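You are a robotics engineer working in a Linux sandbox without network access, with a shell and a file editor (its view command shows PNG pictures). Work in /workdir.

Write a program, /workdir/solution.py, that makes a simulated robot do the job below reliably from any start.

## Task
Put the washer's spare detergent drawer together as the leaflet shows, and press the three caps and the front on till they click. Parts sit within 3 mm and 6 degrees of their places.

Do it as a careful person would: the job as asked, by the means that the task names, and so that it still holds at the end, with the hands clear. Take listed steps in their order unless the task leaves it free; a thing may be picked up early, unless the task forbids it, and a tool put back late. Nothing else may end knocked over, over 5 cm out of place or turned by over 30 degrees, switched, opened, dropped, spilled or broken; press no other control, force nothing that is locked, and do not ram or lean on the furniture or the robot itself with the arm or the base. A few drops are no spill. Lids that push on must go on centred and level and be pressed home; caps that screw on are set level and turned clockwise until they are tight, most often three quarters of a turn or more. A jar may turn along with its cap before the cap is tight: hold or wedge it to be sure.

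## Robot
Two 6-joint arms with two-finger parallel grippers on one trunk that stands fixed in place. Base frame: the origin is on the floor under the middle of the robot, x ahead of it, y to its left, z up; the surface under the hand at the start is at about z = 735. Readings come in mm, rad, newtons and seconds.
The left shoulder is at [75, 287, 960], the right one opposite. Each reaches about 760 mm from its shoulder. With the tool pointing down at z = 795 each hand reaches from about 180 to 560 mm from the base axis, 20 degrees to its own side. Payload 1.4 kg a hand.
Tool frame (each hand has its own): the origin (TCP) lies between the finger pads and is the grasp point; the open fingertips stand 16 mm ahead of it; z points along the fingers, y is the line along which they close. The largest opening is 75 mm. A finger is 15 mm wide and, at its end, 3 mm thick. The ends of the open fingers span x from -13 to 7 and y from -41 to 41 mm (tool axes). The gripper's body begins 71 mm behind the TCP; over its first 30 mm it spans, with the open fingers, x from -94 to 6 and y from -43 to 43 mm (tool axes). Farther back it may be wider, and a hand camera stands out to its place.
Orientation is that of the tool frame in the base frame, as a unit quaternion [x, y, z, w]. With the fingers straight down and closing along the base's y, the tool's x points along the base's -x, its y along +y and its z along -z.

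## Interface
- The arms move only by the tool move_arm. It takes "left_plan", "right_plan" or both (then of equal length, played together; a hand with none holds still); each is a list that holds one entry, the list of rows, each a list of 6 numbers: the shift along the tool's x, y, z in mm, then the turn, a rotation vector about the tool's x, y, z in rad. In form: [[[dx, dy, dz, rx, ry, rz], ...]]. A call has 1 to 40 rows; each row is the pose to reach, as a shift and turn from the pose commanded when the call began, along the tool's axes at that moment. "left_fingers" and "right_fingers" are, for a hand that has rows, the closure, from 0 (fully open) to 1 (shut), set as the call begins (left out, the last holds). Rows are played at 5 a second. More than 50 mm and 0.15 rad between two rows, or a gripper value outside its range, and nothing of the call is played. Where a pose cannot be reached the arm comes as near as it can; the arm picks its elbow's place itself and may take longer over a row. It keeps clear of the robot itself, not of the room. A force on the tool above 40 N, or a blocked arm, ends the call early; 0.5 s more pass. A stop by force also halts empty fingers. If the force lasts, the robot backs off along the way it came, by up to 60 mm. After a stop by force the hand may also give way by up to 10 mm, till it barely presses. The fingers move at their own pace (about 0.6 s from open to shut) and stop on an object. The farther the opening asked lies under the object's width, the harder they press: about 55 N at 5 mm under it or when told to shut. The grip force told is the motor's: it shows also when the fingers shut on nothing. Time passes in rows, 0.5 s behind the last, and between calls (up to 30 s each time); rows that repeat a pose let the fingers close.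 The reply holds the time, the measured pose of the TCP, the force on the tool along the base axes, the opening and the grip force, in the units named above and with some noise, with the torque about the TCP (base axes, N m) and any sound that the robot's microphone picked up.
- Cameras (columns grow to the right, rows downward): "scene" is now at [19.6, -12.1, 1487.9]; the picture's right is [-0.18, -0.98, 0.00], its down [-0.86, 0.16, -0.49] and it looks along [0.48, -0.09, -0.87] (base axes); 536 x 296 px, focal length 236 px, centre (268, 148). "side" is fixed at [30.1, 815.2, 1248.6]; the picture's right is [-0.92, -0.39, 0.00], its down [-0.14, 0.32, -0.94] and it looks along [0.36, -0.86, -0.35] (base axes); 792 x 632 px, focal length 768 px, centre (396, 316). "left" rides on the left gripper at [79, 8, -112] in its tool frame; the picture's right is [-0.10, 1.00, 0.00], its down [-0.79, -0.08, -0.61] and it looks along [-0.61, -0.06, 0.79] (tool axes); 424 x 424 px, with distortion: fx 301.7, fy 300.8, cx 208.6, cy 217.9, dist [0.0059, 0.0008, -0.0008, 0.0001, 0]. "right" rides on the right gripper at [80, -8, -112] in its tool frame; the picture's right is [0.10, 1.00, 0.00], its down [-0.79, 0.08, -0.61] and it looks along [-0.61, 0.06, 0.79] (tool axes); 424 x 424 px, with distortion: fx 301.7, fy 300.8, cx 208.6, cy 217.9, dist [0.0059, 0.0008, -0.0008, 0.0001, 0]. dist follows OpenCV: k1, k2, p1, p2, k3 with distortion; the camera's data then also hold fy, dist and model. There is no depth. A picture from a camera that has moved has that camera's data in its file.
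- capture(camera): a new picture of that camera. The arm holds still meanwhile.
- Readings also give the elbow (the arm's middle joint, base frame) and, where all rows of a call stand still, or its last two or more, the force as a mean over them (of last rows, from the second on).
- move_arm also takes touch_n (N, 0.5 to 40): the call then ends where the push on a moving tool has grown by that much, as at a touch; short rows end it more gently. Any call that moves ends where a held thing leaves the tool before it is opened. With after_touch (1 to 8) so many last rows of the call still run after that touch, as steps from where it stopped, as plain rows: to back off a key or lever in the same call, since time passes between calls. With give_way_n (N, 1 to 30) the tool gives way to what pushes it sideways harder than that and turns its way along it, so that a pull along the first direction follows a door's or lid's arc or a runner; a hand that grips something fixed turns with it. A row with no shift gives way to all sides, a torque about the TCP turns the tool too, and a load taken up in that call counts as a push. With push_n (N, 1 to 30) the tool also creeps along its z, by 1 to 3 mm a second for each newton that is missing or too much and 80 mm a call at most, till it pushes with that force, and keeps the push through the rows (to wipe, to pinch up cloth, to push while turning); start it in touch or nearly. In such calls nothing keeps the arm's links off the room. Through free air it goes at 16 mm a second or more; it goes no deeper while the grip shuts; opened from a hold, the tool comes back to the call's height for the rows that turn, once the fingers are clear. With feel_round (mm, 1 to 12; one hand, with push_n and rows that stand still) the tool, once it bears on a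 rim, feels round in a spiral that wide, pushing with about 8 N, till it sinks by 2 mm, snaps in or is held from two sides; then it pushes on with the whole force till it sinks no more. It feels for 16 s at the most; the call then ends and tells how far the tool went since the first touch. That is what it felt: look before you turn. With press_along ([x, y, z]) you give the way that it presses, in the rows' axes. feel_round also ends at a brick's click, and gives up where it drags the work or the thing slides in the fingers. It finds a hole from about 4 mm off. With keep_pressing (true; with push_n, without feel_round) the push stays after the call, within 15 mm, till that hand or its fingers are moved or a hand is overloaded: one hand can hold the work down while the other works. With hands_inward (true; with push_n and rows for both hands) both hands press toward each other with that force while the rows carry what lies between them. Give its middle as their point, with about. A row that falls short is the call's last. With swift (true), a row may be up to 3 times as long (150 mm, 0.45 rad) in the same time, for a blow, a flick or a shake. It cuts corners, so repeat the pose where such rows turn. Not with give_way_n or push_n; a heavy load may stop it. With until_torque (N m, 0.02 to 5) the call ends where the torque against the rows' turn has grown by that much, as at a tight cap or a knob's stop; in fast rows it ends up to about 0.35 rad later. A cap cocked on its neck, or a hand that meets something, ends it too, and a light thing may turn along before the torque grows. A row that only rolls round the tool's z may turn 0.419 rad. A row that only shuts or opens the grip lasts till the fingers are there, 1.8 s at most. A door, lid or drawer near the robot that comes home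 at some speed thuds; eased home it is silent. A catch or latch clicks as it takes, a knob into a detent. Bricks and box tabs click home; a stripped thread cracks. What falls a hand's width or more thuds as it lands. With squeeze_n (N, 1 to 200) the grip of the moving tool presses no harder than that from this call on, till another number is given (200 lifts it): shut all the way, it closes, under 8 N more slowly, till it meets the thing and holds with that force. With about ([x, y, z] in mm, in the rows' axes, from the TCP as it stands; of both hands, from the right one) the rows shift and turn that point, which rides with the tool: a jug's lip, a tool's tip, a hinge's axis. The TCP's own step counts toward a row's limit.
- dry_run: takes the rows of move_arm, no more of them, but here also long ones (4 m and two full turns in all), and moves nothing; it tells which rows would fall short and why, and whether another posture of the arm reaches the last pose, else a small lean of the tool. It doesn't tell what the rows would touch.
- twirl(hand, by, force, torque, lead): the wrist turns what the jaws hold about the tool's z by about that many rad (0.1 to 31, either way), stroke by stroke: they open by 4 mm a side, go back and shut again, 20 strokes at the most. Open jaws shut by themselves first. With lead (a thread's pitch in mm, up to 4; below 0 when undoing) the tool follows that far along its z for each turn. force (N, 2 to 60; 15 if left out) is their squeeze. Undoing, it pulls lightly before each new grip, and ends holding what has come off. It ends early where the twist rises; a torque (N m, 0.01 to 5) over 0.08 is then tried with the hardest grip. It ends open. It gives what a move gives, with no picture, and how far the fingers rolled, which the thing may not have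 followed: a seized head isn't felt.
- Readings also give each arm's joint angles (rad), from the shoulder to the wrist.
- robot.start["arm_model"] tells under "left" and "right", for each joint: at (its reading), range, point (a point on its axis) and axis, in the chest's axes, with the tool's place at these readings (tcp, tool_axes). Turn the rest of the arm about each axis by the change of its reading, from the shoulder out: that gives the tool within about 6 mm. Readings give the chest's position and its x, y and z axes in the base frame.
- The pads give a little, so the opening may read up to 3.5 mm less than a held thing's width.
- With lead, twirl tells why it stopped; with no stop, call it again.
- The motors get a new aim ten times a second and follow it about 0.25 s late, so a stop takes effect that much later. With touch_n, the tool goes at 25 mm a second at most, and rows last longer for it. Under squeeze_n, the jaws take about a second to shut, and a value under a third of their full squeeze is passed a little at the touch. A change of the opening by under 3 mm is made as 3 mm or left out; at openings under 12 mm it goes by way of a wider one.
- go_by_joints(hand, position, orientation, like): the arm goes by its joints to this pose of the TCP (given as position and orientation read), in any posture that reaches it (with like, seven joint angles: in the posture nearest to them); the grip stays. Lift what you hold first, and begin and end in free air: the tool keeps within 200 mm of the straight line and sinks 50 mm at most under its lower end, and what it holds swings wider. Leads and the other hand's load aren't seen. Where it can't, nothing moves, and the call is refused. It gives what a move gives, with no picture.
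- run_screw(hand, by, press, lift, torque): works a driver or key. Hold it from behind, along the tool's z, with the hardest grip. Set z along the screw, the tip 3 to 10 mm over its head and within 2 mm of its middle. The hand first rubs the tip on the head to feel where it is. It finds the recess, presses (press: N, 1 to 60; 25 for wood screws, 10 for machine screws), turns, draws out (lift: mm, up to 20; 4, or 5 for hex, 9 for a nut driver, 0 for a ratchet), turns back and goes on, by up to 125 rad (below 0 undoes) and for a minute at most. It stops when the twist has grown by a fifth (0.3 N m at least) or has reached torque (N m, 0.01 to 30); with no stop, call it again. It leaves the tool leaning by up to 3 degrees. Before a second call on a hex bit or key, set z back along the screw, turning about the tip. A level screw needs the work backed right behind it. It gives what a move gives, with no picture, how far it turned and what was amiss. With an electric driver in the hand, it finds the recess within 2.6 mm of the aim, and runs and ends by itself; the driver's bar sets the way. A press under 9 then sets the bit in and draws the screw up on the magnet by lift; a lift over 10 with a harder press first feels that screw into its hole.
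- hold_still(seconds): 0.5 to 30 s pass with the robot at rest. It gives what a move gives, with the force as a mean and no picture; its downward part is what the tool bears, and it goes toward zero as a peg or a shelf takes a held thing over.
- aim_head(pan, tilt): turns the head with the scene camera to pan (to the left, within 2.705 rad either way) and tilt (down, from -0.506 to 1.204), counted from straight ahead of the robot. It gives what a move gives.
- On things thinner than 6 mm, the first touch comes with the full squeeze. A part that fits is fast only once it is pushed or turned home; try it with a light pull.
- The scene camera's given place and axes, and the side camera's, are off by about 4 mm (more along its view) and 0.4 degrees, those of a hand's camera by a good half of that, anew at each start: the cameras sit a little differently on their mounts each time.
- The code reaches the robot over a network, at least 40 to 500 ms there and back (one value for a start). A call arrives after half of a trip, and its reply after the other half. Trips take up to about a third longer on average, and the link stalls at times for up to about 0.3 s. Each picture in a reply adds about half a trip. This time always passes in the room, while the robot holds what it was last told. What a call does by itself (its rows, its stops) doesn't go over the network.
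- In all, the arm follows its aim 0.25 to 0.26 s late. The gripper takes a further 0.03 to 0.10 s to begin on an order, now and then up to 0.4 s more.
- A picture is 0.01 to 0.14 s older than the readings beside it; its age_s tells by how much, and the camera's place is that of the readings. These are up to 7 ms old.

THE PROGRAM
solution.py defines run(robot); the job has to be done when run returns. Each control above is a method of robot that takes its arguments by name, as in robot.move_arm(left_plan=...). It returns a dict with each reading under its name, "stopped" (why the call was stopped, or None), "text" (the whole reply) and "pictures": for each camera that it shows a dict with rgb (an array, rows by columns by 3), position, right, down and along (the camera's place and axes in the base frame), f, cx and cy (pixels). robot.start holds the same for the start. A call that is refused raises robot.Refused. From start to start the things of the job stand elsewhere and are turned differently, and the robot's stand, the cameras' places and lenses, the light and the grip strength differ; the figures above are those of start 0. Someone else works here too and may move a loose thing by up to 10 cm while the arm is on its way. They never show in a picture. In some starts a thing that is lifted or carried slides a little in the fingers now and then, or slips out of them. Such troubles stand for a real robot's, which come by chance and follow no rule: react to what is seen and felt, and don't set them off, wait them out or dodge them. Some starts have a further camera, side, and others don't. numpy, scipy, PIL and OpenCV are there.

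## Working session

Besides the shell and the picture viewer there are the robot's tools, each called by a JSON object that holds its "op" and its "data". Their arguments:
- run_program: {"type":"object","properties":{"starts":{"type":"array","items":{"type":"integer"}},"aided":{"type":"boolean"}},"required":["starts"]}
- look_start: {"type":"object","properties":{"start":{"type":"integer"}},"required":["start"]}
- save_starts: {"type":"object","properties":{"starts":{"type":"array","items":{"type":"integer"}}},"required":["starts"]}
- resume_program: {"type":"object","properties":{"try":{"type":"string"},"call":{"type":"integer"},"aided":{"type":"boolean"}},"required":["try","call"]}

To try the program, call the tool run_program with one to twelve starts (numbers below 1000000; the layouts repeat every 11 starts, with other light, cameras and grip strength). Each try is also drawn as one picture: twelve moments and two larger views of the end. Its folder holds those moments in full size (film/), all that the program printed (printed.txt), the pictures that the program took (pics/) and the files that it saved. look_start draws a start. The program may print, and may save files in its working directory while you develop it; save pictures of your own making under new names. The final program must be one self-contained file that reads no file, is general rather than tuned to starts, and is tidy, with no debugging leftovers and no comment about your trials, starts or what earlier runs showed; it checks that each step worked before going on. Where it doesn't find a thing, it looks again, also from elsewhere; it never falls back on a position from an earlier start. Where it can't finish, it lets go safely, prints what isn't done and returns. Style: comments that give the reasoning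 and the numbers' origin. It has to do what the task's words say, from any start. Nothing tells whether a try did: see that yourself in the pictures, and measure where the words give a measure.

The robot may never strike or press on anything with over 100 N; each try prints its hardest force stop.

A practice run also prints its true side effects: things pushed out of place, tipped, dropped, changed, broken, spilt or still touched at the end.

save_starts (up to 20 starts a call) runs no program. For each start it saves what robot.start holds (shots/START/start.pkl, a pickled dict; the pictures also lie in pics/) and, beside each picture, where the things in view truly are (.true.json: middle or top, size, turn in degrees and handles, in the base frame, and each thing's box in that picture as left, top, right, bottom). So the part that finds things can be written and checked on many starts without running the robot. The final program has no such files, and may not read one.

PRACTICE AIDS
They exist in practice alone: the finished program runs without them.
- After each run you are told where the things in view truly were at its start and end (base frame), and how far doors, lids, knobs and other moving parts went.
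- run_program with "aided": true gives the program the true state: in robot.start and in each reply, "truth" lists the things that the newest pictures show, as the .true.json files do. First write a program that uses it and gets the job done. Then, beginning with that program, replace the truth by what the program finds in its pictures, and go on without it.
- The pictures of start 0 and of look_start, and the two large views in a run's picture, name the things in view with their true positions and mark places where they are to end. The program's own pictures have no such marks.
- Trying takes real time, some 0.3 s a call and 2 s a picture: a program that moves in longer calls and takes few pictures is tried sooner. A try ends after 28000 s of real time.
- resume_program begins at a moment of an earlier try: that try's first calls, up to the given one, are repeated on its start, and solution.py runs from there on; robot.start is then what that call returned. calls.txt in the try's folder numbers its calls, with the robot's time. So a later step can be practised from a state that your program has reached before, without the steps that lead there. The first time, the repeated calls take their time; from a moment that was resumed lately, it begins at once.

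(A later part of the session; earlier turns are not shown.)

```bash
cd /workdir; cat src/60_things*
```

```text
# ------------------------------------------------------------------ things

TABLE_TOP, BOARD_TOP = 735., 744.
STANDS = (275, -65), (335, -65)             # where the dividers' stands are fixed on the board
PEGS = (275, 25), (335, 25), (-305, 30)     # and the pegs for the caps


def grips(middle, half, closing, width, opening, depth, cost=0., turns=range(-180, 180, 15), heading=-Z):
    """Grips on a face with this middle and half size, `width` thick along `closing`.

    The fingers point along `heading`, turned about `closing` by each of `turns` (degrees),
    and their tips reach `depth` past the face's border.
    """
    for angle, y in itertools.product(turns, (closing, -closing)):
        z = turn(closing * angle * DEG) @ heading
        border = np.min(np.divide(half, np.abs(z) + 1e-9))
        tool = frame(np.transpose([np.cross(y, z), y, z]), middle - z * (border - depth + FINGER[0, 0]))
        yield Grip(tool, width, opening, cost)


Grip = namedtuple('Grip', 'tool width opening cost')
LEANS = range(-45, 46, 15)


def shell_grips():
    """Walls near the middle are pinched; the outer one serves once the pockets are filled."""
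    walls = ((-6, .5, 25), Y, 0), ((-43.5, 30, 25), X, 1), ((31.5, 30, 25), X, 1), ((-12, -61, 25), Y, 3)
    return [grip for place, across, cost in walls for grip in grips(place, 10, across, 3, 22, 20, cost, LEANS)]


def insert_grips():
    """Across its 56 mm it goes into the shell; a wall is pinched only to fetch it nearer."""
    middle, half = (0, 0, 22.9), (35.2, 28, 22.9)
    return [*grips(middle, half, Y, 56, 75, 16), *grips(middle, half, X, 70.4, 75, 16, 6),
            *grips((33.8, 0, 35), 10.7, X, 2.8, 20, 19, 1, LEANS), *grips((0, 26.6, 35), 10.7, Y, 2.8, 18, 19, 1, LEANS)]


def cap_grips():
    """By its head; by its tube or its two ends to fetch one that lies awkwardly."""
    return [*grips((0, 0, 40.2), 1.6, Y, 23.6, 42, 9.6, 0, [*range(-135, 136, 15), -50, 50]),
            *grips((0, 0, 12), 8.75, Y, 17.5, 34, 14, 2, [*range(-135, -44, 15), *range(45, 136, 15)]),
            *grips((0, 0, 20.9), 11.8, Z, 41.8, 62, 15, 2, [0], X)]


def divider_grips():
    """By the tab's faces; by its edges only if the divider has fallen flat."""
    return [*grips((0, 0, 44), 12, X, 2.7, 22, 19, 0, LEANS), *grips((0, 0, 46), 1, Y, 29.4, 48, 2, 6, LEANS)]


def front_grips():
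    """From above it is held at y = -30, where the inner finger ends over the open channel."""
    found = [*grips((0, -30, 46), 6.7, X, 26.6, 54, 10, 0, (-30, -15, 0, 15, 30))]
    for side in (-1, 1):
        found += grips((0, side * 60, 42), 11, X, 26.6, 54, 22, 1, [-side * a for a in (15, 30, 45, 60, 75)])
        found += grips((6, side * 25, 26.4), 7.3, Z, 52.7, 75, 17, 1, range(-60, 61, 15), -X)
    return found


# A seat leaves under 1 mm of play a side, and the arm is sure only to 2 mm. So a part is tipped
# and held off to one side (`clear`) till its lowest `corner` is past the rim; then it is led back
# till it bears on the rim's side, which lines it up. Its last edge is `lead` mm above that corner.
Hook = namedtuple('Hook', 'corner tip clear lead')


def hooks(corners, degrees, clear):
    """Hooks that tip a part toward each of these corners; `clear` counts toward the corner too."""
    ways = [unit(np.sign(np.round(corner, 3))) for corner in corners]
    return [Hook(np.array(corner, float), degrees * DEG * np.cross(Z, way), clear * way, 0)
            for corner, way in zip(corners, ways)]


def upward(direction):
    return align(direction, Z) if direction[2] > -1 else rx(np.pi)


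class Thing(Node):
    """A part. `ups` are those of its own directions that can point up when it rests: it is
    laid out on one of the first `usual` and set down on one of the first `steady` of them.
    `fold` counts the turns about its z that leave it the same."""

    def __init__(self, belief, name, solids, colour, ups=(Z,), usual=1, steady=1, fold=1, grips=(), spacing=3.):
        super().__init__(belief)
        self.steady = steady
        self.weight = 0.        # N
        self.name, self.colour, self.solids = name, colour, solids
        self.shape = self.figure = Shape(solids, spacing)       # its figure takes in the parts that sit in it
        self.rests = [upward(up) for up in ups]
        # A part that has fallen may lean on anything, as high up as the shell's rim.
        tumbles = [upward(unit(up)) for up in np.transpose(grid(*[(-1., 0, 1)] * 3))
                   if up.any() and (fold == 1 or tuple(up[:2]) >= (0, 0)) and (fold < 3 or up[1] == 0)]
        tumbles = self.rests if name == 'shell' else tumbles
        self.ways = [(rests, 0, False) for rests in (self.rests[:usual], self.rests[usual:]) if rests]
        self.ways += [(tumbles, lift, True) for lift in (0, 18, 35)]
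        self.symmetries = frame(rz(np.arange(fold) * 2 * np.pi / fold))
        self.grips = [grip for grip in grips if self.takes(grip)]
        self.failures = np.zeros(len(self.grips))
        self.known = False      # whether it has been found
        self.sharp = False      # whether a hand camera has seen how it lies
        self.snaps = False      # whether it has yet to snap in
        self.done = False
        self.host = self.seat = self.entry = self.stop = self.hooks = self.crown = None
        self.in_shell = frame()

    def belongs(self, host, seat, entry, hooks, crown, stop=0., snaps=False):
        """Its place in `host` when it is home, how far above that it meets the host's rim, how it
        gets past that, the spot on it that is pressed, and how high it stays unless pressed."""
        self.host, self.seat, self.entry, self.hooks = host, shift(*seat), entry, hooks
        self.crown, self.stop, self.snaps = np.array(crown, float), stop, snaps
        self.in_shell = host.in_shell @ self.seat

    def offset(self):
        """How far it is from home (mm) and how far it is turned from it (degrees)."""
        poses = inverse(self.seat) @ self.seen_from(self.host)[0] @ self.symmetries
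        return min(to_step(poses), key=lambda step: norm(step[3:])) / spreads(1, 1)

    def sit(self, height, doubt):
        """Takes it to be in its seat, about this high; the seat's play is all that it can be off."""
        self.put(self.host, self.seat @ shift(z=height), spreads((0.5, 0.5, doubt), 0.6))

    @property
    def seated(self):
        """Whether it is in its seat, or so far in that pressing will bring it home."""
        offset = self.offset()
        return self.known and norm(offset[:2]) < 3.5 and -4 < offset[2] < self.entry - 3 and norm(offset[3:]) < 11

    def lose(self, place):
        """Forgets where it is, but for a guess at a place on the table."""
        self.put(None, shift(*place, BOARD_TOP), spreads(30, 30))
        self.known = self.sharp = False

    def takes(self, grip):
        """Whether the fingers stay clear of the part's other walls, open and nearly shut."""
        return not any(self.shape.holds(carry(grip.tool @ shift(x, 0, z), finger_shape(width).point)).any()
                       for width in (grip.width + 2, grip.opening) for x, z in ((0, 0), (-2, 2), (2, 2)))

    def resting(self, rest, x, y, level, yaw):
        """Poses in which the thing rests with its middle over (x, y)."""
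        origin = -rest @ self.shape.middle * (1, 1, 0) - Z * (self.shape.corners @ rest[2]).min()
        return frame(rz(yaw), np.stack(np.broadcast_arrays(x, y, level), -1)) @ frame(rest, origin)

    @property
    def centre(self):
        return carry(self.pose, self.shape.middle[None])[0]


@lru_cache
def finger_shape(width):
    return Shape(finger_solids(width), 2., creases=False)


class Scene:
    """Where the things are, as far as the cameras have shown."""

    def __init__(self, robot):
        self.robot = robot
        self.belief = belief = Belief()
        self.arms = [Arm(robot, side, belief) for side in ('left', 'right')]
        self.head = Node(belief, Node(belief), frame(), spreads((3, 3, 5), 0.4))
        colours = {'green': GREEN, 'yellow': YELLOW, 'blue': BLUE}
        lying = np.array([np.cos(4.5 * DEG), 0, np.sin(4.5 * DEG)])     # a cap's head props it up
        self.board = Thing(belief, 'board', BOARD, WOOD, spacing=10)
        self.shell = Thing(belief, 'shell', shell_solids(), WHITE, grips=shell_grips(), spacing=4)
        self.front = Thing(belief, 'front', front_solids(), WHITE, (Z, X, Y, -Y, -X, -Z), 2, 4, 1, front_grips())
        self.inserts = [Thing(belief, name + ' insert', insert_solids(colour), colour, (Z, X, Y, -Z), 1, 3, 2,
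                              insert_grips()) for name, colour in colours.items()]
        self.caps = [Thing(belief, name + ' cap', cap_solids(colour), colour, (Z, lying, -Z), 2, 2, 24, cap_grips(), 2)
                     for name, colour in colours.items()]
        self.dividers = [Thing(belief, name + ' divider', DIVIDER, GREY, (X,), 1, 1, 2, divider_grips(), 2)
                         for name in ('first', 'second')]
        for divider, x in zip(self.dividers, SLOTS):
            divider.belongs(self.shell, (x, -30.25, FLOOR), 32, hooks([28.4 * Y, -28.4 * Y], 8, -2), (0, 0, 55.9))
        for insert, cap in zip(self.inserts, self.caps):
            insert.belongs(self.shell, (POCKETS[insert.colour], 30.75, 3.35), 31.65,
                           hooks(box(-35.2, 35.2, -28, 28, 0, 0)[::2], 8, -3.2), (0, 0, 38.8), 24)
            cap.belongs(insert, (0, 0, 18), 20.8, hooks(5.3 * rz(np.arange(8) * 45 * DEG) @ X, 12, 2), (0, 0, 41.8), snaps=True)
        # The 4 mm slot between the front's plate and tongue is 7 mm behind its middle. The plate
        # reaches 19.5 mm lower than the tongue, so the front needs no tipping.
        self.front.belongs(self.shell, (125.5, 0, 2), 13.5, [Hook(-5 * X, 0 * X, 2.5 * X, 19.5)], (-7.5, 0, 52.7), snaps=True)
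        self.shell.weight, self.front.weight = 2.6, 0.9
        self.stands = [Thing(belief, 'stand', STAND, WOOD) for _ in STANDS]
        self.pegs = [Thing(belief, 'peg', PEG, WOOD) for _ in PEGS]
        self.leaflet = Thing(belief, 'leaflet', LEAFLET, PRINT, spacing=10)
        # In this order each thing can be told from what is left unexplained by those before it.
        self.parts = [self.shell, *self.inserts, self.front, *self.caps, *self.dividers]
        self.things = [self.board, self.leaflet, *self.stands, *self.pegs, *self.parts]
        self.top = self.room = np.full(PLAN_SIZE, 1000.)        # maps over PLAN
        self.site = frame()             # where the drawer is put together

    def take_stock(self):
        """Fits of the shell go astray by a wall's thickness once parts hide it, so those that are
        home become part of its figure."""
        solids = [(carry(part.in_shell, corners), colour) for part in self.parts[1:] if part.done
                  for corners, colour in part.solids]
        self.shell.figure = Shape(self.shell.solids + solids, 4)

    # Taking pictures

    def photograph(self, arm):
        view = View(self.robot.capture(camera=arm.side)['pictures'][arm.side], arm.camera)
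        view.free[305:] = 0     # the gripper's body
        for corners, _ in finger_solids(arm.width):
            view.free &= 1 - view.silhouette(corners, inverse(arm.camera.local))
        view.free = cv2.erode(view.free, np.ones((7, 7), np.uint8))
        return view

    def calibrate(self, arm):
        """Finds how the camera sits on the hand from the outline of the open fingers."""
        view = View(self.robot.capture(camera=arm.side)['pictures'][arm.side], arm.camera)
        view.free[255:] = 0
        guess = inverse(arm.camera.local)
        fingers, spread = finger_shape(FULL_WIDTH), np.diag(spreads(2.5, 0.2) ** 2)
        starts = view.slide(fingers, [guess], 18)[:1]
        pose, share, _ = view.fit(fingers, starts[0][1], guess, spread, reaches=(8, 6, 4, 3, 2, 2))
        if share > 0.5:
            arm.camera.put(arm, inverse(pose), spreads(0.5, 0.2))
        return share > 0.5

    def overview(self, pan=0., tilt=0.95):
        self.robot.aim_head(pan=pan, tilt=tilt)
        picture = self.robot.capture(camera='scene')['pictures']['scene']
        self.head.parent.local = camera_pose(picture)
        return View(picture, self.head)

    # Finding things in them

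    def company(self, view, thing, pose):
        """The things that may hide this one at `pose`, as (shape, pose in the camera's frame)."""
        into, company = inverse(view.camera.pose), []
        here = unit(carry(into @ pose, thing.figure.middle[None])[0])
        for other in self.things[1:]:
            there = carry(into, other.centre[None])[0]
            near = norm(np.cross(here, there)) < norm(thing.figure.half) + norm(other.shape.half) + 30
            if other.known and other is not thing and near and not (other.done and thing is self.shell):
                company.append((other.shape, into @ other.pose))
        return company

    def best_fit(self, view, thing, trials, others):
        """Fits from each (start, guess, spread); gives the best as (score, pose, information)."""
        best = -np.inf, None, None
        for start, guess, spread in trials:
            pose, share, information = view.fit(thing.figure, start, guess, spread, others, (6, 4, 3, 2, 2))
            step = to_step(inverse(guess) @ pose)
            score = (share * view.agreement(thing.figure, pose, others)
                     - 0.003 * step @ np.linalg.solve(spread, step))
            if score > best[0]:
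                best = score, pose, information
        return best

    def fit_near(self, view, thing, guess, spread, others):
        """The best fit among the poses that this forecast allows."""
        pixel = norm(guess[:3, 3]) / view.focal[0]
        reach = int(np.clip(3 * np.sqrt(spread.diagonal()[:3].max()) / pixel, 4, 60))
        starts = guess @ to_pose(SAMPLES[:4 + min(reach, 20)] @ np.linalg.cholesky(spread).T)
        starts = [guess] + [pose for _, pose in view.slide(thing.figure, starts, reach, others)[:3]]
        return self.best_fit(view, thing, [(start, guess, spread) for start in starts], others)

    def follow(self, view, thing, least=0.35):
        """Looks for a thing where it is believed to be, and learns from it. None if out of sight."""
        guess, slope = thing.seen_from(view.camera)
        others = self.company(view, thing, thing.pose)
        if view.faces(thing.figure, guess, others)[2] < 0.2:
            return None
        # Any fit may be off by 0.15 pixels. Its distance rests on the thing's size in the picture,
        # and light and blur move that by most of a pixel.
        middle = carry(guess, thing.figure.middle[None])[0]
        pixel = norm(middle) / view.focal[0]
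        ray = middle @ guess[:3, :3] * 0.7 * pixel / np.median(thing.figure.half)
        spread = slope @ self.belief.covariance @ slope.T + block_diag(
            EYE * (0.15 * pixel) ** 2 + np.outer(ray, ray), EYE * (0.05 * DEG) ** 2)
        score, pose, information = self.fit_near(view, thing, guess, spread, others)
        FOLLOWED(self, view, thing, score, guess, pose)  # DEV
        # It may have slid in the fingers or been nudged; that is believed if it fits clearly better.
        held = isinstance(thing.parent, Arm)
        if view.camera is not self.head and (held or score < 0.55) and not (thing.host and thing.parent is thing.host):
            astray = spreads((1, 0.2, 5), (0.3, 10, 0.3)) if held else self.doubt(thing, 6, 5)
            wider = spread + thing.noise(astray)
            fit = self.fit_near(view, thing, guess, wider, others)
            if fit[0] > max(least, score + 0.05):
                thing.loosen(astray)
                spread, (score, pose, information) = wider, fit
                LOG('      ASTRAY'); FOLLOWED(self, view, thing, score, guess, pose)  # DEV
        if score > least:
            self.belief.learn(slope, spread, to_step(inverse(guess) @ pose), information)
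        return bool(score > least)

    def check_front(self, view):
        """The front's outline suits it just as well when it is turned over; the handle tells."""
        front = self.front
        guess, others = front.seen_from(view.camera)[0], self.company(view, front, front.pose)
        middle = front.shape.middle * Z
        twins = frame(turn(np.pi * np.eye(4, 3, -1)), middle) @ frame(place=-middle)
        fits = [self.fit_near(view, front, guess @ twin, np.diag(spreads(3, 3) ** 2), others) for twin in twins]
        scores = [score * (0.75 + 0.25 * view.marking(front.shape, pose, others)) for score, pose, _ in fits]
        LOG('      twins', np.round(scores, 2))  # DEV
        if max(scores) > scores[0] + 0.07:
            front.attach(None, twins[np.argmax(scores)])
            front.loosen(spreads(3, 3))
            self.follow(view, front, 0.)

    def expected(self, view, but):
        """For each colour, the pixels where other known things account for it; and their edges."""
        into = inverse(view.camera.pose)
        colours, edges = view.render([(t.shape, into @ t.pose) for t in self.things if t.known and t is not but])
        return np.moveaxis(ALIKE[colours], -1, 0), edges

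    def level(self, x, y):
        """The height of the table or board at these places."""
        if not self.board.known:
            return np.full(np.shape(x), TABLE_TOP)
        return np.where(self.inside_board(x, y) > 0, BOARD_TOP, TABLE_TOP)

    def inside_board(self, x, y):
        """How far places lie inside the board's outline."""
        flat = (np.stack([x, y], -1) - self.board.pose[:2, 3]) @ self.board.pose[:2, :2]
        return (self.board.shape.half[:2] - np.abs(flat)).min(-1)

    def from_above(self, view, image, height):
        """A picture's values at the cells of PLAN, taken at this height."""
        pixels = view.project(carry(inverse(view.camera.pose), np.c_[PLAN, np.ones(len(PLAN)) * height]))
        return (view.read(image, pixels) * view.shows(pixels)).reshape(PLAN_SIZE).astype(np.float32)

    def hunt(self, view, thing, ways, least=0.2, within=np.inf):
        """Searches a picture for a thing, up to `within` mm from where it was. `ways` lists
        how it may lie, the likeliest first, as (rests, height over the table, whether it leans)."""
        colours = view.colours * (1 - 0.8 * np.moveaxis(ALIKE[self.expected(view, thing)], -1, 0))
        size = np.sqrt(np.prod(np.sort(thing.shape.half)[1:]))
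        yaws = np.arange(-120, -59, 4) if thing is self.board else np.arange(0, 360, 15 if size < 80 else 7.5)
        best = least, None
        for rests, lift, tumbled in ways:
            # Seen from above, the thing is a patch of its colour and size that nothing else explains.
            height = self.level(*PLAN.T) + lift + thing.shape.half.min()
            patch = self.from_above(view, colours[thing.colour], height) * (self.top > 0)
            patch = blur(patch, 0.6 * size / CELL) - blur(patch, 1.5 * size / CELL)
            patch.flat[norm(PLAN - thing.centre[:2], axis=1) > within] = 0
            for _ in range(2 if tumbled else 4):
                if patch.max() < 0.01 or best[0] > 0.55:
                    break
                x, y = PLAN[patch.argmax()]
                patch.flat[norm(PLAN - (x, y), axis=1) < 1.3 * size] = 0
                poses = [thing.resting(rest, x, y, self.level(x, y) + lift, yaw * DEG) for rest in rests
                         for yaw in yaws if abs(rest[2, 2]) < 0.9 or yaw < 360 / len(thing.symmetries)]
                found = self.try_poses(view, thing, poses, (rests, lift, tumbled), 0.7 * size + 12, colours)
                # An odd way of lying has to fit clearly better than a likelier one.
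                if found[0] > best[0] + 0.03 * (best[1] is not None):
                    best = *found, tumbled
        LOG('      hunt', thing.name, round(best[0], 2), best[1] is not None, best[2:])  # DEV
        if best[1] is None:
            return False
        _, pose, tumbled = best
        thing.put(None, pose if tumbled else self.settled(thing, pose),
                  spreads(8, 12) if tumbled else self.doubt(thing, 8, 5))
        thing.known, thing.sharp = True, view.camera is not self.head
        self.follow(view, thing, 0.)
        return True

    def try_poses(self, view, thing, poses, way, reach, colours):
        """The best fit within `reach` mm of any of these resting poses, as (score, pose)."""
        camera, (rests, lift, tumbled) = view.camera.pose, way
        others = self.company(view, thing, poses[0])
        reach = int(reach * view.focal[0] / norm(poses[0][:3, 3] - camera[:3, 3]))
        # Sliding ignores perspective, so the best poses are set down anew and slid again.
        for keep in 8, 6, 4:
            found = view.slide(thing.figure, inverse(camera) @ poses, reach, others, colours)
            poses = [self.settled(thing, camera @ pose, rests, lift) for _, pose in found[:keep * (1 + tumbled)]]
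            poses, reach = np.reshape(poses, (-1, 4, 4)), reach // 2 + 2
        spread = self.doubt(thing, 30, 20) + (spreads(6, 10) if tumbled else spreads(2, 0.3))
        trials = [(pose, pose, thing.noise(spread, camera @ pose)) for pose in inverse(camera) @ poses]
        score, pose, _ = self.best_fit(view, thing, trials, others, colours)
        if pose is None:
            return 0., None
        score *= min(view.faces(thing.figure, pose, others)[2] / 0.5, 1)
        # A piece of a shirt has more of its colour all round it.
        outside = cv2.distanceTransform(1 - view.silhouette(thing.figure.corners, pose), cv2.DIST_L2, 3)
        return score * (1 - colours[thing.colour][(outside > 2) & (outside < 7)].mean()), camera @ pose

    def doubt(self, thing, across, yaw):
        """Spreads of a resting pose. Small things may be propped on the board's 9 mm edge."""
        height, tilt = (0.4, 0.15) if thing in (self.board, self.shell) else (4, 5)
        return spreads((across, across, height), (tilt, tilt, yaw))

    def survey(self, view):
        """The first search: the table, the board with what is fixed on it, then the parts."""
        self.map_table(view)
        if not self.hunt(view, self.board, self.board.ways[:1]):
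            return False
        # The leaflet leans back 20 cm behind the board's middle, square to the table.
        self.leaflet.put(None, frame(ry(30 * DEG), self.board.pose[:3, 3] + 200 * X), spreads((20, 20, 0.5), (0.1, 1, 4)))
        self.leaflet.known = True
        self.follow(view, self.leaflet, 0.2)
        for fixture, (x, y) in zip(self.stands + self.pegs, STANDS + PEGS):
            fixture.put(self.board, shift(x, y, BOARD_TOP - TABLE_TOP), spreads(2, 0.5))
            fixture.known = True
        for divider, stand in zip(self.dividers, self.stands):
            divider.put(stand, frame(), spreads(0.5, 0.7))
            divider.known = True
        for part in self.parts[:-2]:
            self.hunt(view, part, part.ways[:1])
        self.map_obstacles(view)
        SEEN(self, view)  # DEV
        return True

    def map_table(self, view):
        """Notes how far inside the table's top each place is; the top is the outline of the
        largest patch of its colour."""
        bare = self.from_above(view, view.colours[TABLE], TABLE_TOP) > 0.5
        _, patches, sizes, _ = cv2.connectedComponentsWithStats(bare.astype(np.uint8))
        cells = np.argwhere(patches == 1 + sizes[1:, cv2.CC_STAT_AREA].argmax())[:, ::-1]
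        top = cv2.fillConvexPoly(np.zeros(PLAN_SIZE, np.uint8), cv2.convexHull(cells), 1)
        # Beyond x = 760 nothing is in reach.
        top = cv2.erode(top, np.ones((3, 3))) * (PLAN[:, 0] < 760).reshape(PLAN_SIZE)
        self.top = cv2.distanceTransform(top, cv2.DIST_L2, 5) * CELL

    def map_obstacles(self, view):
        """Notes how far each place is from anything that is neither bare table nor a known thing."""
        into = inverse(view.camera.pose)
        known = sum(view.silhouette(t.shape.corners, into @ t.pose) for t in self.things if t.known)
        # The table looks green where it is in deep shadow.
        harmless = view.colours[TABLE] + view.colours[GREEN] + cv2.dilate(known, np.ones((5, 5)))
        foreign = (self.from_above(view, harmless, TABLE_TOP) < 0.5).astype(np.uint8)
        # Nearer than x = 225 the picture shows the floor and the plate that carries the arms.
        foreign *= (PLAN[:, 0] > 225).reshape(PLAN_SIZE)
        foreign = cv2.morphologyEx(foreign, cv2.MORPH_OPEN, np.ones((5, 5)))
        self.room = cv2.distanceTransform(1 - foreign, cv2.DIST_L2, 5) * CELL

    def settled(self, thing, pose, rests=None, lift=0.):
        """The resting pose that comes nearest to this one."""
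        pose = pose @ thing.symmetries
        rest, pose = max(itertools.product(thing.rests if rests is None else rests, pose),
                         key=lambda pair: pair[0][2] @ pair[1][2, :3] - 1e-6 * norm(pair[1] - pose[0]))
        x, y, _ = carry(pose, thing.shape.middle[None])[0]
        level = TABLE_TOP if thing is self.board else self.level(x, y) + lift
        spin = pose[:3, :3] @ rest.T
        return thing.resting(rest, x, y, level, np.arctan2(spin[1, 0] - spin[0, 1], spin[0, 0] + spin[1, 1]))


CELL = 5.
PLAN = np.transpose(grid(np.arange(100, 900, CELL), np.arange(-900, 900, CELL)))    # the table, from above
PLAN_SIZE = 160, 360
SAMPLES = np.random.default_rng(0).normal(size=(24, 6)) * np.sign(np.arange(24))[:, None]
```

```bash
cd /workdir; cat src/70_plan*
```

```text
# ---------------------------------------------------------------- planning

HOVER = 45.         # how far a hand stands off before it grips, and lifts after
HOP = 12.           # the cost of one more pick and place, against that of awkward grips
ROOMY = 150.        # a gap beyond which more room is of no use
Hop = namedtuple('Hop', 'cost arm grip number symmetry end last')


@lru_cache
def hand_balls(width):
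    """The hand as balls (x, y, z, radius); farther from the tips they have more margin."""
    balls = [(x, y, -86, 23) for x, y in zip(*grid((-79, -44, -9), (-45, -15, 15, 45)))]
    balls += [(-44, 0, -120, 40), (-44, 0, -166, 48), (40, 0, -105, 23), (80, 0, -111, 32)]     # wrist, camera
    for z in (14.5, 9, 2, -6, -15, -25, -36, -48, -60):
        least, thick = (np.interp(-z, -FINGER[:, 0], FINGER[:, k]) for k in (1, 2))
        for x in np.linspace(least + thick / 2, 5.5 - thick / 2, 2 + int((5.5 - least) / (8 + thick))):
            balls += [(x, side * (width + thick) / 2, z, thick / 2 + (30 - z) / 18) for side in (-1, 1)]
    return np.array(balls)


def load_balls(thing, pose=frame()):
    """A thing's bounding box as a lattice of small balls."""
    spans = [np.linspace(-half, half, 2 + int(half / 10)) for half in thing.shape.half]
    return np.insert(carry(pose, thing.shape.middle + np.transpose(grid(*spans))), 3, 0, axis=1)


def lookup(chart, points):
    """A map over PLAN at these points."""
    cells = np.clip((points[..., :2] - PLAN[0]) / CELL + 0.5, 0, np.subtract(PLAN_SIZE, 1)).astype(int)
    return chart[cells[..., 0], cells[..., 1]]


def box_distance(points, half):
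    beyond = np.abs(points) - half
    return norm(np.maximum(beyond, 0), axis=-1) + np.minimum(beyond.max(-1), 0)


def trunk_distance(points):
    """The plate that carries the arms ends at x = 135, z = 895; the robot keeps 3 cm off it."""
    return norm(np.maximum(points[..., ::2] - (135, 895), 0), axis=-1) - 30


def gaps(scene, poses, balls, ignore=(), hollow=False):
    """The least distance from these balls, at each pose, to anything. Ignoring the board
    ignores the table as well. Things count as solid boxes unless `hollow` is set."""
    things = [(inverse(t.pose), t.shape) for t in scene.things if t.known and t not in ignore]
    span = norm(balls[:, :3], axis=1).max() + ROOMY
    found = [np.zeros(0)]
    for first in range(0, len(poses), 500):
        some = poses[first:first + 500]
        points = carry(some, balls[:, :3])
        z = points[..., 2]
        # Laundry and other strange things are taken to be 11 cm high.
        gap = np.hypot(lookup(scene.room, points), np.maximum(z - TABLE_TOP - 110, 0))
        gap = np.minimum(gap, trunk_distance(points))
        if scene.board not in ignore:
            gap = np.minimum(gap, z - TABLE_TOP)
        for into, shape in things:
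            near = norm(carry(into, some[:, :3, 3]) - shape.middle, axis=1) < span + norm(shape.half)
            local = carry(into, points[near])
            distance = box_distance(local - shape.middle, shape.half)
            if hollow:
                close = distance - balls[:, 3] < 6
                distance[close] = np.min([box_distance(local[close] - middle, half) for middle, half in shape.boxes], 0)
            gap[near] = np.minimum(gap[near], distance)
        found.append(np.minimum((gap - balls[:, 3]).min(1), ROOMY))
    return np.concatenate(found)


def route(scene, arm, goal, width):
    """Joint angles on the way to `goal`, drawn up and in no farther than is needed."""
    balls = hand_balls(round(width))
    if arm.held:
        balls = np.vstack([balls, load_balls(arm.held, arm.held.local)])
    ways = []
    for lift in (0, 0.15, 0.3, 0.5, 0.75, 1):
        raised = [q + lift * (HIGH - q) * (0, 1, 1, 1, 1, 0) for q in (arm.q, goal)]
        way = densify([arm.q, *raised, goal])
        poses = arm.true_pose(way)
        gap = gaps(scene, poses, balls, [arm.held])
        # Under way the arm strays by up to 2 cm; near the ends it is slow and strays less.
        allowed = [gap[end] - 4 + 0.25 * norm(poses[:, :3, 3] - poses[end, :3, 3], axis=1) for end in (0, -1)]
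        ways.append(((gap - np.minimum(np.minimum(*allowed), 30)).min(), way))
        if ways[-1][0] >= 0:
            break
    return max(ways, key=lambda entry: entry[0])[1]


def reach_costs(arm, tools):
    """What these tool poses cost an arm: leaning is imprecise, and so is a joint near its end."""
    slack = np.min([arm.slack(arm.solve(pose))
                    for pose in (tools, tools @ shift(z=-HOVER), shift(z=HOVER) @ tools)], 0) / DEG
    lean = np.arccos(np.clip(-tools[..., 2, 2], -1, 1)) / DEG
    # Farther than 20 cm over to the other side, the forearm nears the other arm's base.
    own_side = tools[..., 1, 3] * np.sign(arm.base[1]) > -200
    bulk = hand_balls(0)[:16]
    clear = (trunk_distance(carry(tools @ shift(z=-HOVER), bulk[:, :3])) > bulk[:, 3]).all(-1)
    return np.where((slack > 3) & own_side & clear, (lean / 25) ** 2 + np.maximum(15 - slack, 0) / 4, np.inf)


def grip_costs(scene, part, poses, ignore, seating=False):
    """The cost of each grip by (pose, arm, grip), and the number of the symmetry that gives it."""
    costs = np.full((len(poses), 2, len(part.grips), len(part.symmetries)), np.inf)
    for number, grip in enumerate(part.grips):
        tools = poses[:, None] @ part.symmetries @ grip.tool
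        lean = np.arccos(np.clip(-tools[..., 2, 2], -1, 1)) / DEG
        upright = lean < 56
        if not upright.any():
            continue
        tools, lean = tools[upright], lean[upright]
        cost = np.array([reach_costs(arm, tools) for arm in scene.arms])
        reached = np.isfinite(cost).any(0)
        gap = gaps(scene, tools[reached], hand_balls(grip.width + 8 if seating else grip.opening), ignore, len(poses) == 1)
        cost[:, reached] += np.where(gap > 0, np.maximum(6 - gap, 0), np.inf)
        # A part goes into its seat best with its plain grip and the fingers straight down.
        cost += 20 * grip.cost + lean / 2 if seating else grip.cost
        for side in 0, 1:
            costs[:, side, number][upright] = cost[side]
    return costs.min(-1), costs.argmin(-1)


def spare_places(scene, part, rests):
    """Resting poses at the roomiest spots within easy reach: to the left, middle and right."""
    x, y = grid(np.arange(260, 501, 20.), np.arange(-460, 461, 20.))
    spots = frame(place=np.c_[x, y, scene.level(x, y) + 15])
    size = norm(np.sort(part.shape.half)[1:])
    room = gaps(scene, spots, np.zeros((1, 4)), (part, scene.board))
    if part is not scene.shell:
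        room = np.minimum(room, box_distance(carry(inverse(scene.site), spots[:, :3, 3]), (150, 75, 99)))
    level = (np.abs(scene.inside_board(x, y)) > size + 5) & (lookup(scene.top, spots[:, :3, 3]) > size + 15)
    # Both arms can lean and turn the hand most freely about 33 cm from their bases.
    merit = np.where(level & (room > size + 15), room - 0.3 * np.abs(np.hypot(x - 60, np.abs(y) - 300) - 330), -np.inf)
    places = []
    for zone in (y > 100, np.abs(y) <= 100, y < -100):
        for _ in range(4):
            best = np.where(zone, merit, -np.inf).argmax()
            if zone[best] and np.isfinite(merit[best]):
                zone = zone & (np.hypot(x - x[best], y - y[best]) > 70)
                places += [part.resting(rest, x[best], y[best], scene.level(x[best], y[best]), yaw * DEG)
                           for rest in rests for yaw in range(0, 360, 15 if part is scene.front else 30)
                           if abs(rest[2, 2]) < 0.9 or yaw < 360 / len(part.symmetries)]
    return np.reshape(places, (-1, 4, 4))


def resting_place(scene, arm):
    """The best place to set down what an arm holds, with the grip that it has."""
    part = arm.held
    places = spare_places(scene, part, [EYE, *part.rests[:part.steady]])[:, None] @ part.symmetries
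    tools = places.reshape(-1, 4, 4) @ inverse(part.local)
    costs = reach_costs(arm, tools) + np.maximum(6 - gaps(scene, tools, hand_balls(round(arm.width)), [part]), 0)
    return tools[costs.argmin()] @ part.local


def plan(scene, part, goals, prices=0., host=None, ignore=()):
    """The first hop of the cheapest chain of picks and places that takes a part to one of
    `goals`; these are its seat if `host` is given."""
    ignore = (part, *ignore)
    start, symmetry = (table[0] for table in grip_costs(scene, part, part.pose[None], ignore))
    for side, arm in enumerate(scene.arms):
        # A hand that is already there is left there, unless another grip is clearly better.
        tools = part.pose @ part.symmetries[symmetry[side]] @ [grip.tool for grip in part.grips]
        start[side] += 6 * part.failures + 1.5 * np.minimum(norm(arm.solve(tools) - arm.q, axis=1) / (45 * DEG), 1)
    if isinstance(part.parent, Arm):
        start[:] = np.inf
        start[scene.arms.index(part.parent), part.parent.grip] = 0
    costs, turns = grip_costs(scene, part, goals, (*ignore, scene.shell, host) if host else ignore, bool(host))
    ends, values = goals, np.zeros(len(goals)) + prices
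    if (start + (costs + values[:, None, None]).min(0)).min() > HOP and np.isfinite(start).any():
        places = spare_places(scene, part, part.rests[:part.steady])
        more = grip_costs(scene, part, places, ignore)
        ends, costs, turns = (np.concatenate(pair) for pair in zip((goals, costs, turns), (places, *more)))
        values = np.r_[values, np.full(len(places), np.inf)]
        for _ in range(5):
            onward = (costs + values[:, None, None]).min(0)
            values[len(goals):] = HOP + (more[0] + onward).min((1, 2))
    total = start + costs + values[:, None, None]
    end, side, grip = np.unravel_index(total.argmin(), total.shape)
    return Hop(total.min(), scene.arms[side], part.grips[grip], grip, part.symmetries[symmetry[side, grip]],
               ends[end] @ part.symmetries[turns[end, side, grip]], end < len(goals) and total.min() < np.inf)


def shell_sites(scene):
    """Level places for the drawer that lie lengthwise between the arms, with what each costs,
    and for each the loose parts that are in the way."""
    x, y, yaw = grid(np.arange(260, 421, 10.), np.arange(-60, 61, 20.), np.r_[-120:-59:10, 60:121:10] * DEG)
    poses = frame(rz(yaw), np.c_[x, y, scene.level(x, y)])
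    outline = load_balls(scene.shell)
    outline = np.vstack([outline, outline[outline[:, 0] > 110] + (25, 0, 0, 0)])     # with the front on
    points = carry(poses, outline[outline[:, 2] < 1, :3])
    inside = scene.inside_board(points[..., 0], points[..., 1])
    level = ((inside.min(1) > 3) | (inside.max(1) < -8)) & (lookup(scene.top, points).min(1) > 5)
    prices = (np.abs(x - 300) / 20 + np.abs(y) / 20 + np.abs(np.cos(yaw)) * 4)[level]
    poses = poses[level]
    fixed = gaps(scene, poses, outline, (scene.board, *scene.parts))
    loose = [part for part in scene.parts[1:] if part.known and part.parent is None]
    near = [gaps(scene, poses, outline, [t for t in scene.things if t is not part]) for part in loose]
    near = np.reshape(near, (len(loose), len(poses))).T
    crowding = near < np.minimum(fixed, 25)[:, None]
    prices += np.maximum(30 - fixed, 0) + 2 * HOP * crowding.sum(1)
    order = np.array([i for i in np.argsort(prices) if fixed[i] > 8][:80], int)
    poses, prices, crowding = poses[order], prices[order], crowding[order]
    for part in (*scene.dividers, *scene.inserts, scene.front):
        if part.done:
            continue
        # A divider can't stand on the table, so its first grip has to serve for its slot too.
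        start = grip_costs(scene, part, part.pose[None], (part, scene.shell))[0]
        start = np.minimum(start, 200 if part in scene.dividers else HOP)
        seating = grip_costs(scene, part, poses @ part.seat, scene.parts, True)[0]
        prices += np.minimum((start + seating).min((1, 2)), 200)
    order = np.argsort(prices)
    return poses[order], prices[order], [list(itertools.compress(loose, row)) for row in crowding[order]]


def vantages(scene, point, distance, width=FULL_WIDTH, leans=(0, 15, 30, 45), ignore=()):
    """Ways to point a hand at a place from this far off, as (cost, arm, joint angles)."""
    found = []
    roll, lean = grid(np.arange(0, 360, 30) * DEG, np.array(leans) * DEG)
    for arm in scene.arms:
        bearing = np.arctan2(*(point - arm.base)[1::-1])
        tools = frame(rz(bearing) @ ry(-lean) @ DOWN @ rz(roll), point) @ shift(z=-distance)
        q = arm.solve(tools)
        fit = (arm.slack(q) > 5 * DEG) & (gaps(scene, tools, hand_balls(width), ignore) > 10)
        costs = (lean / (25 * DEG)) ** 2 + np.maximum(15 - arm.slack(q) / DEG, 0) / 4
        costs += max(-point[1] * np.sign(arm.base[1]), 0) / 100
        found += [(cost, arm, angles) for cost, angles in zip(costs[fit], q[fit])]
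    return sorted(found, key=lambda entry: entry[0])
```

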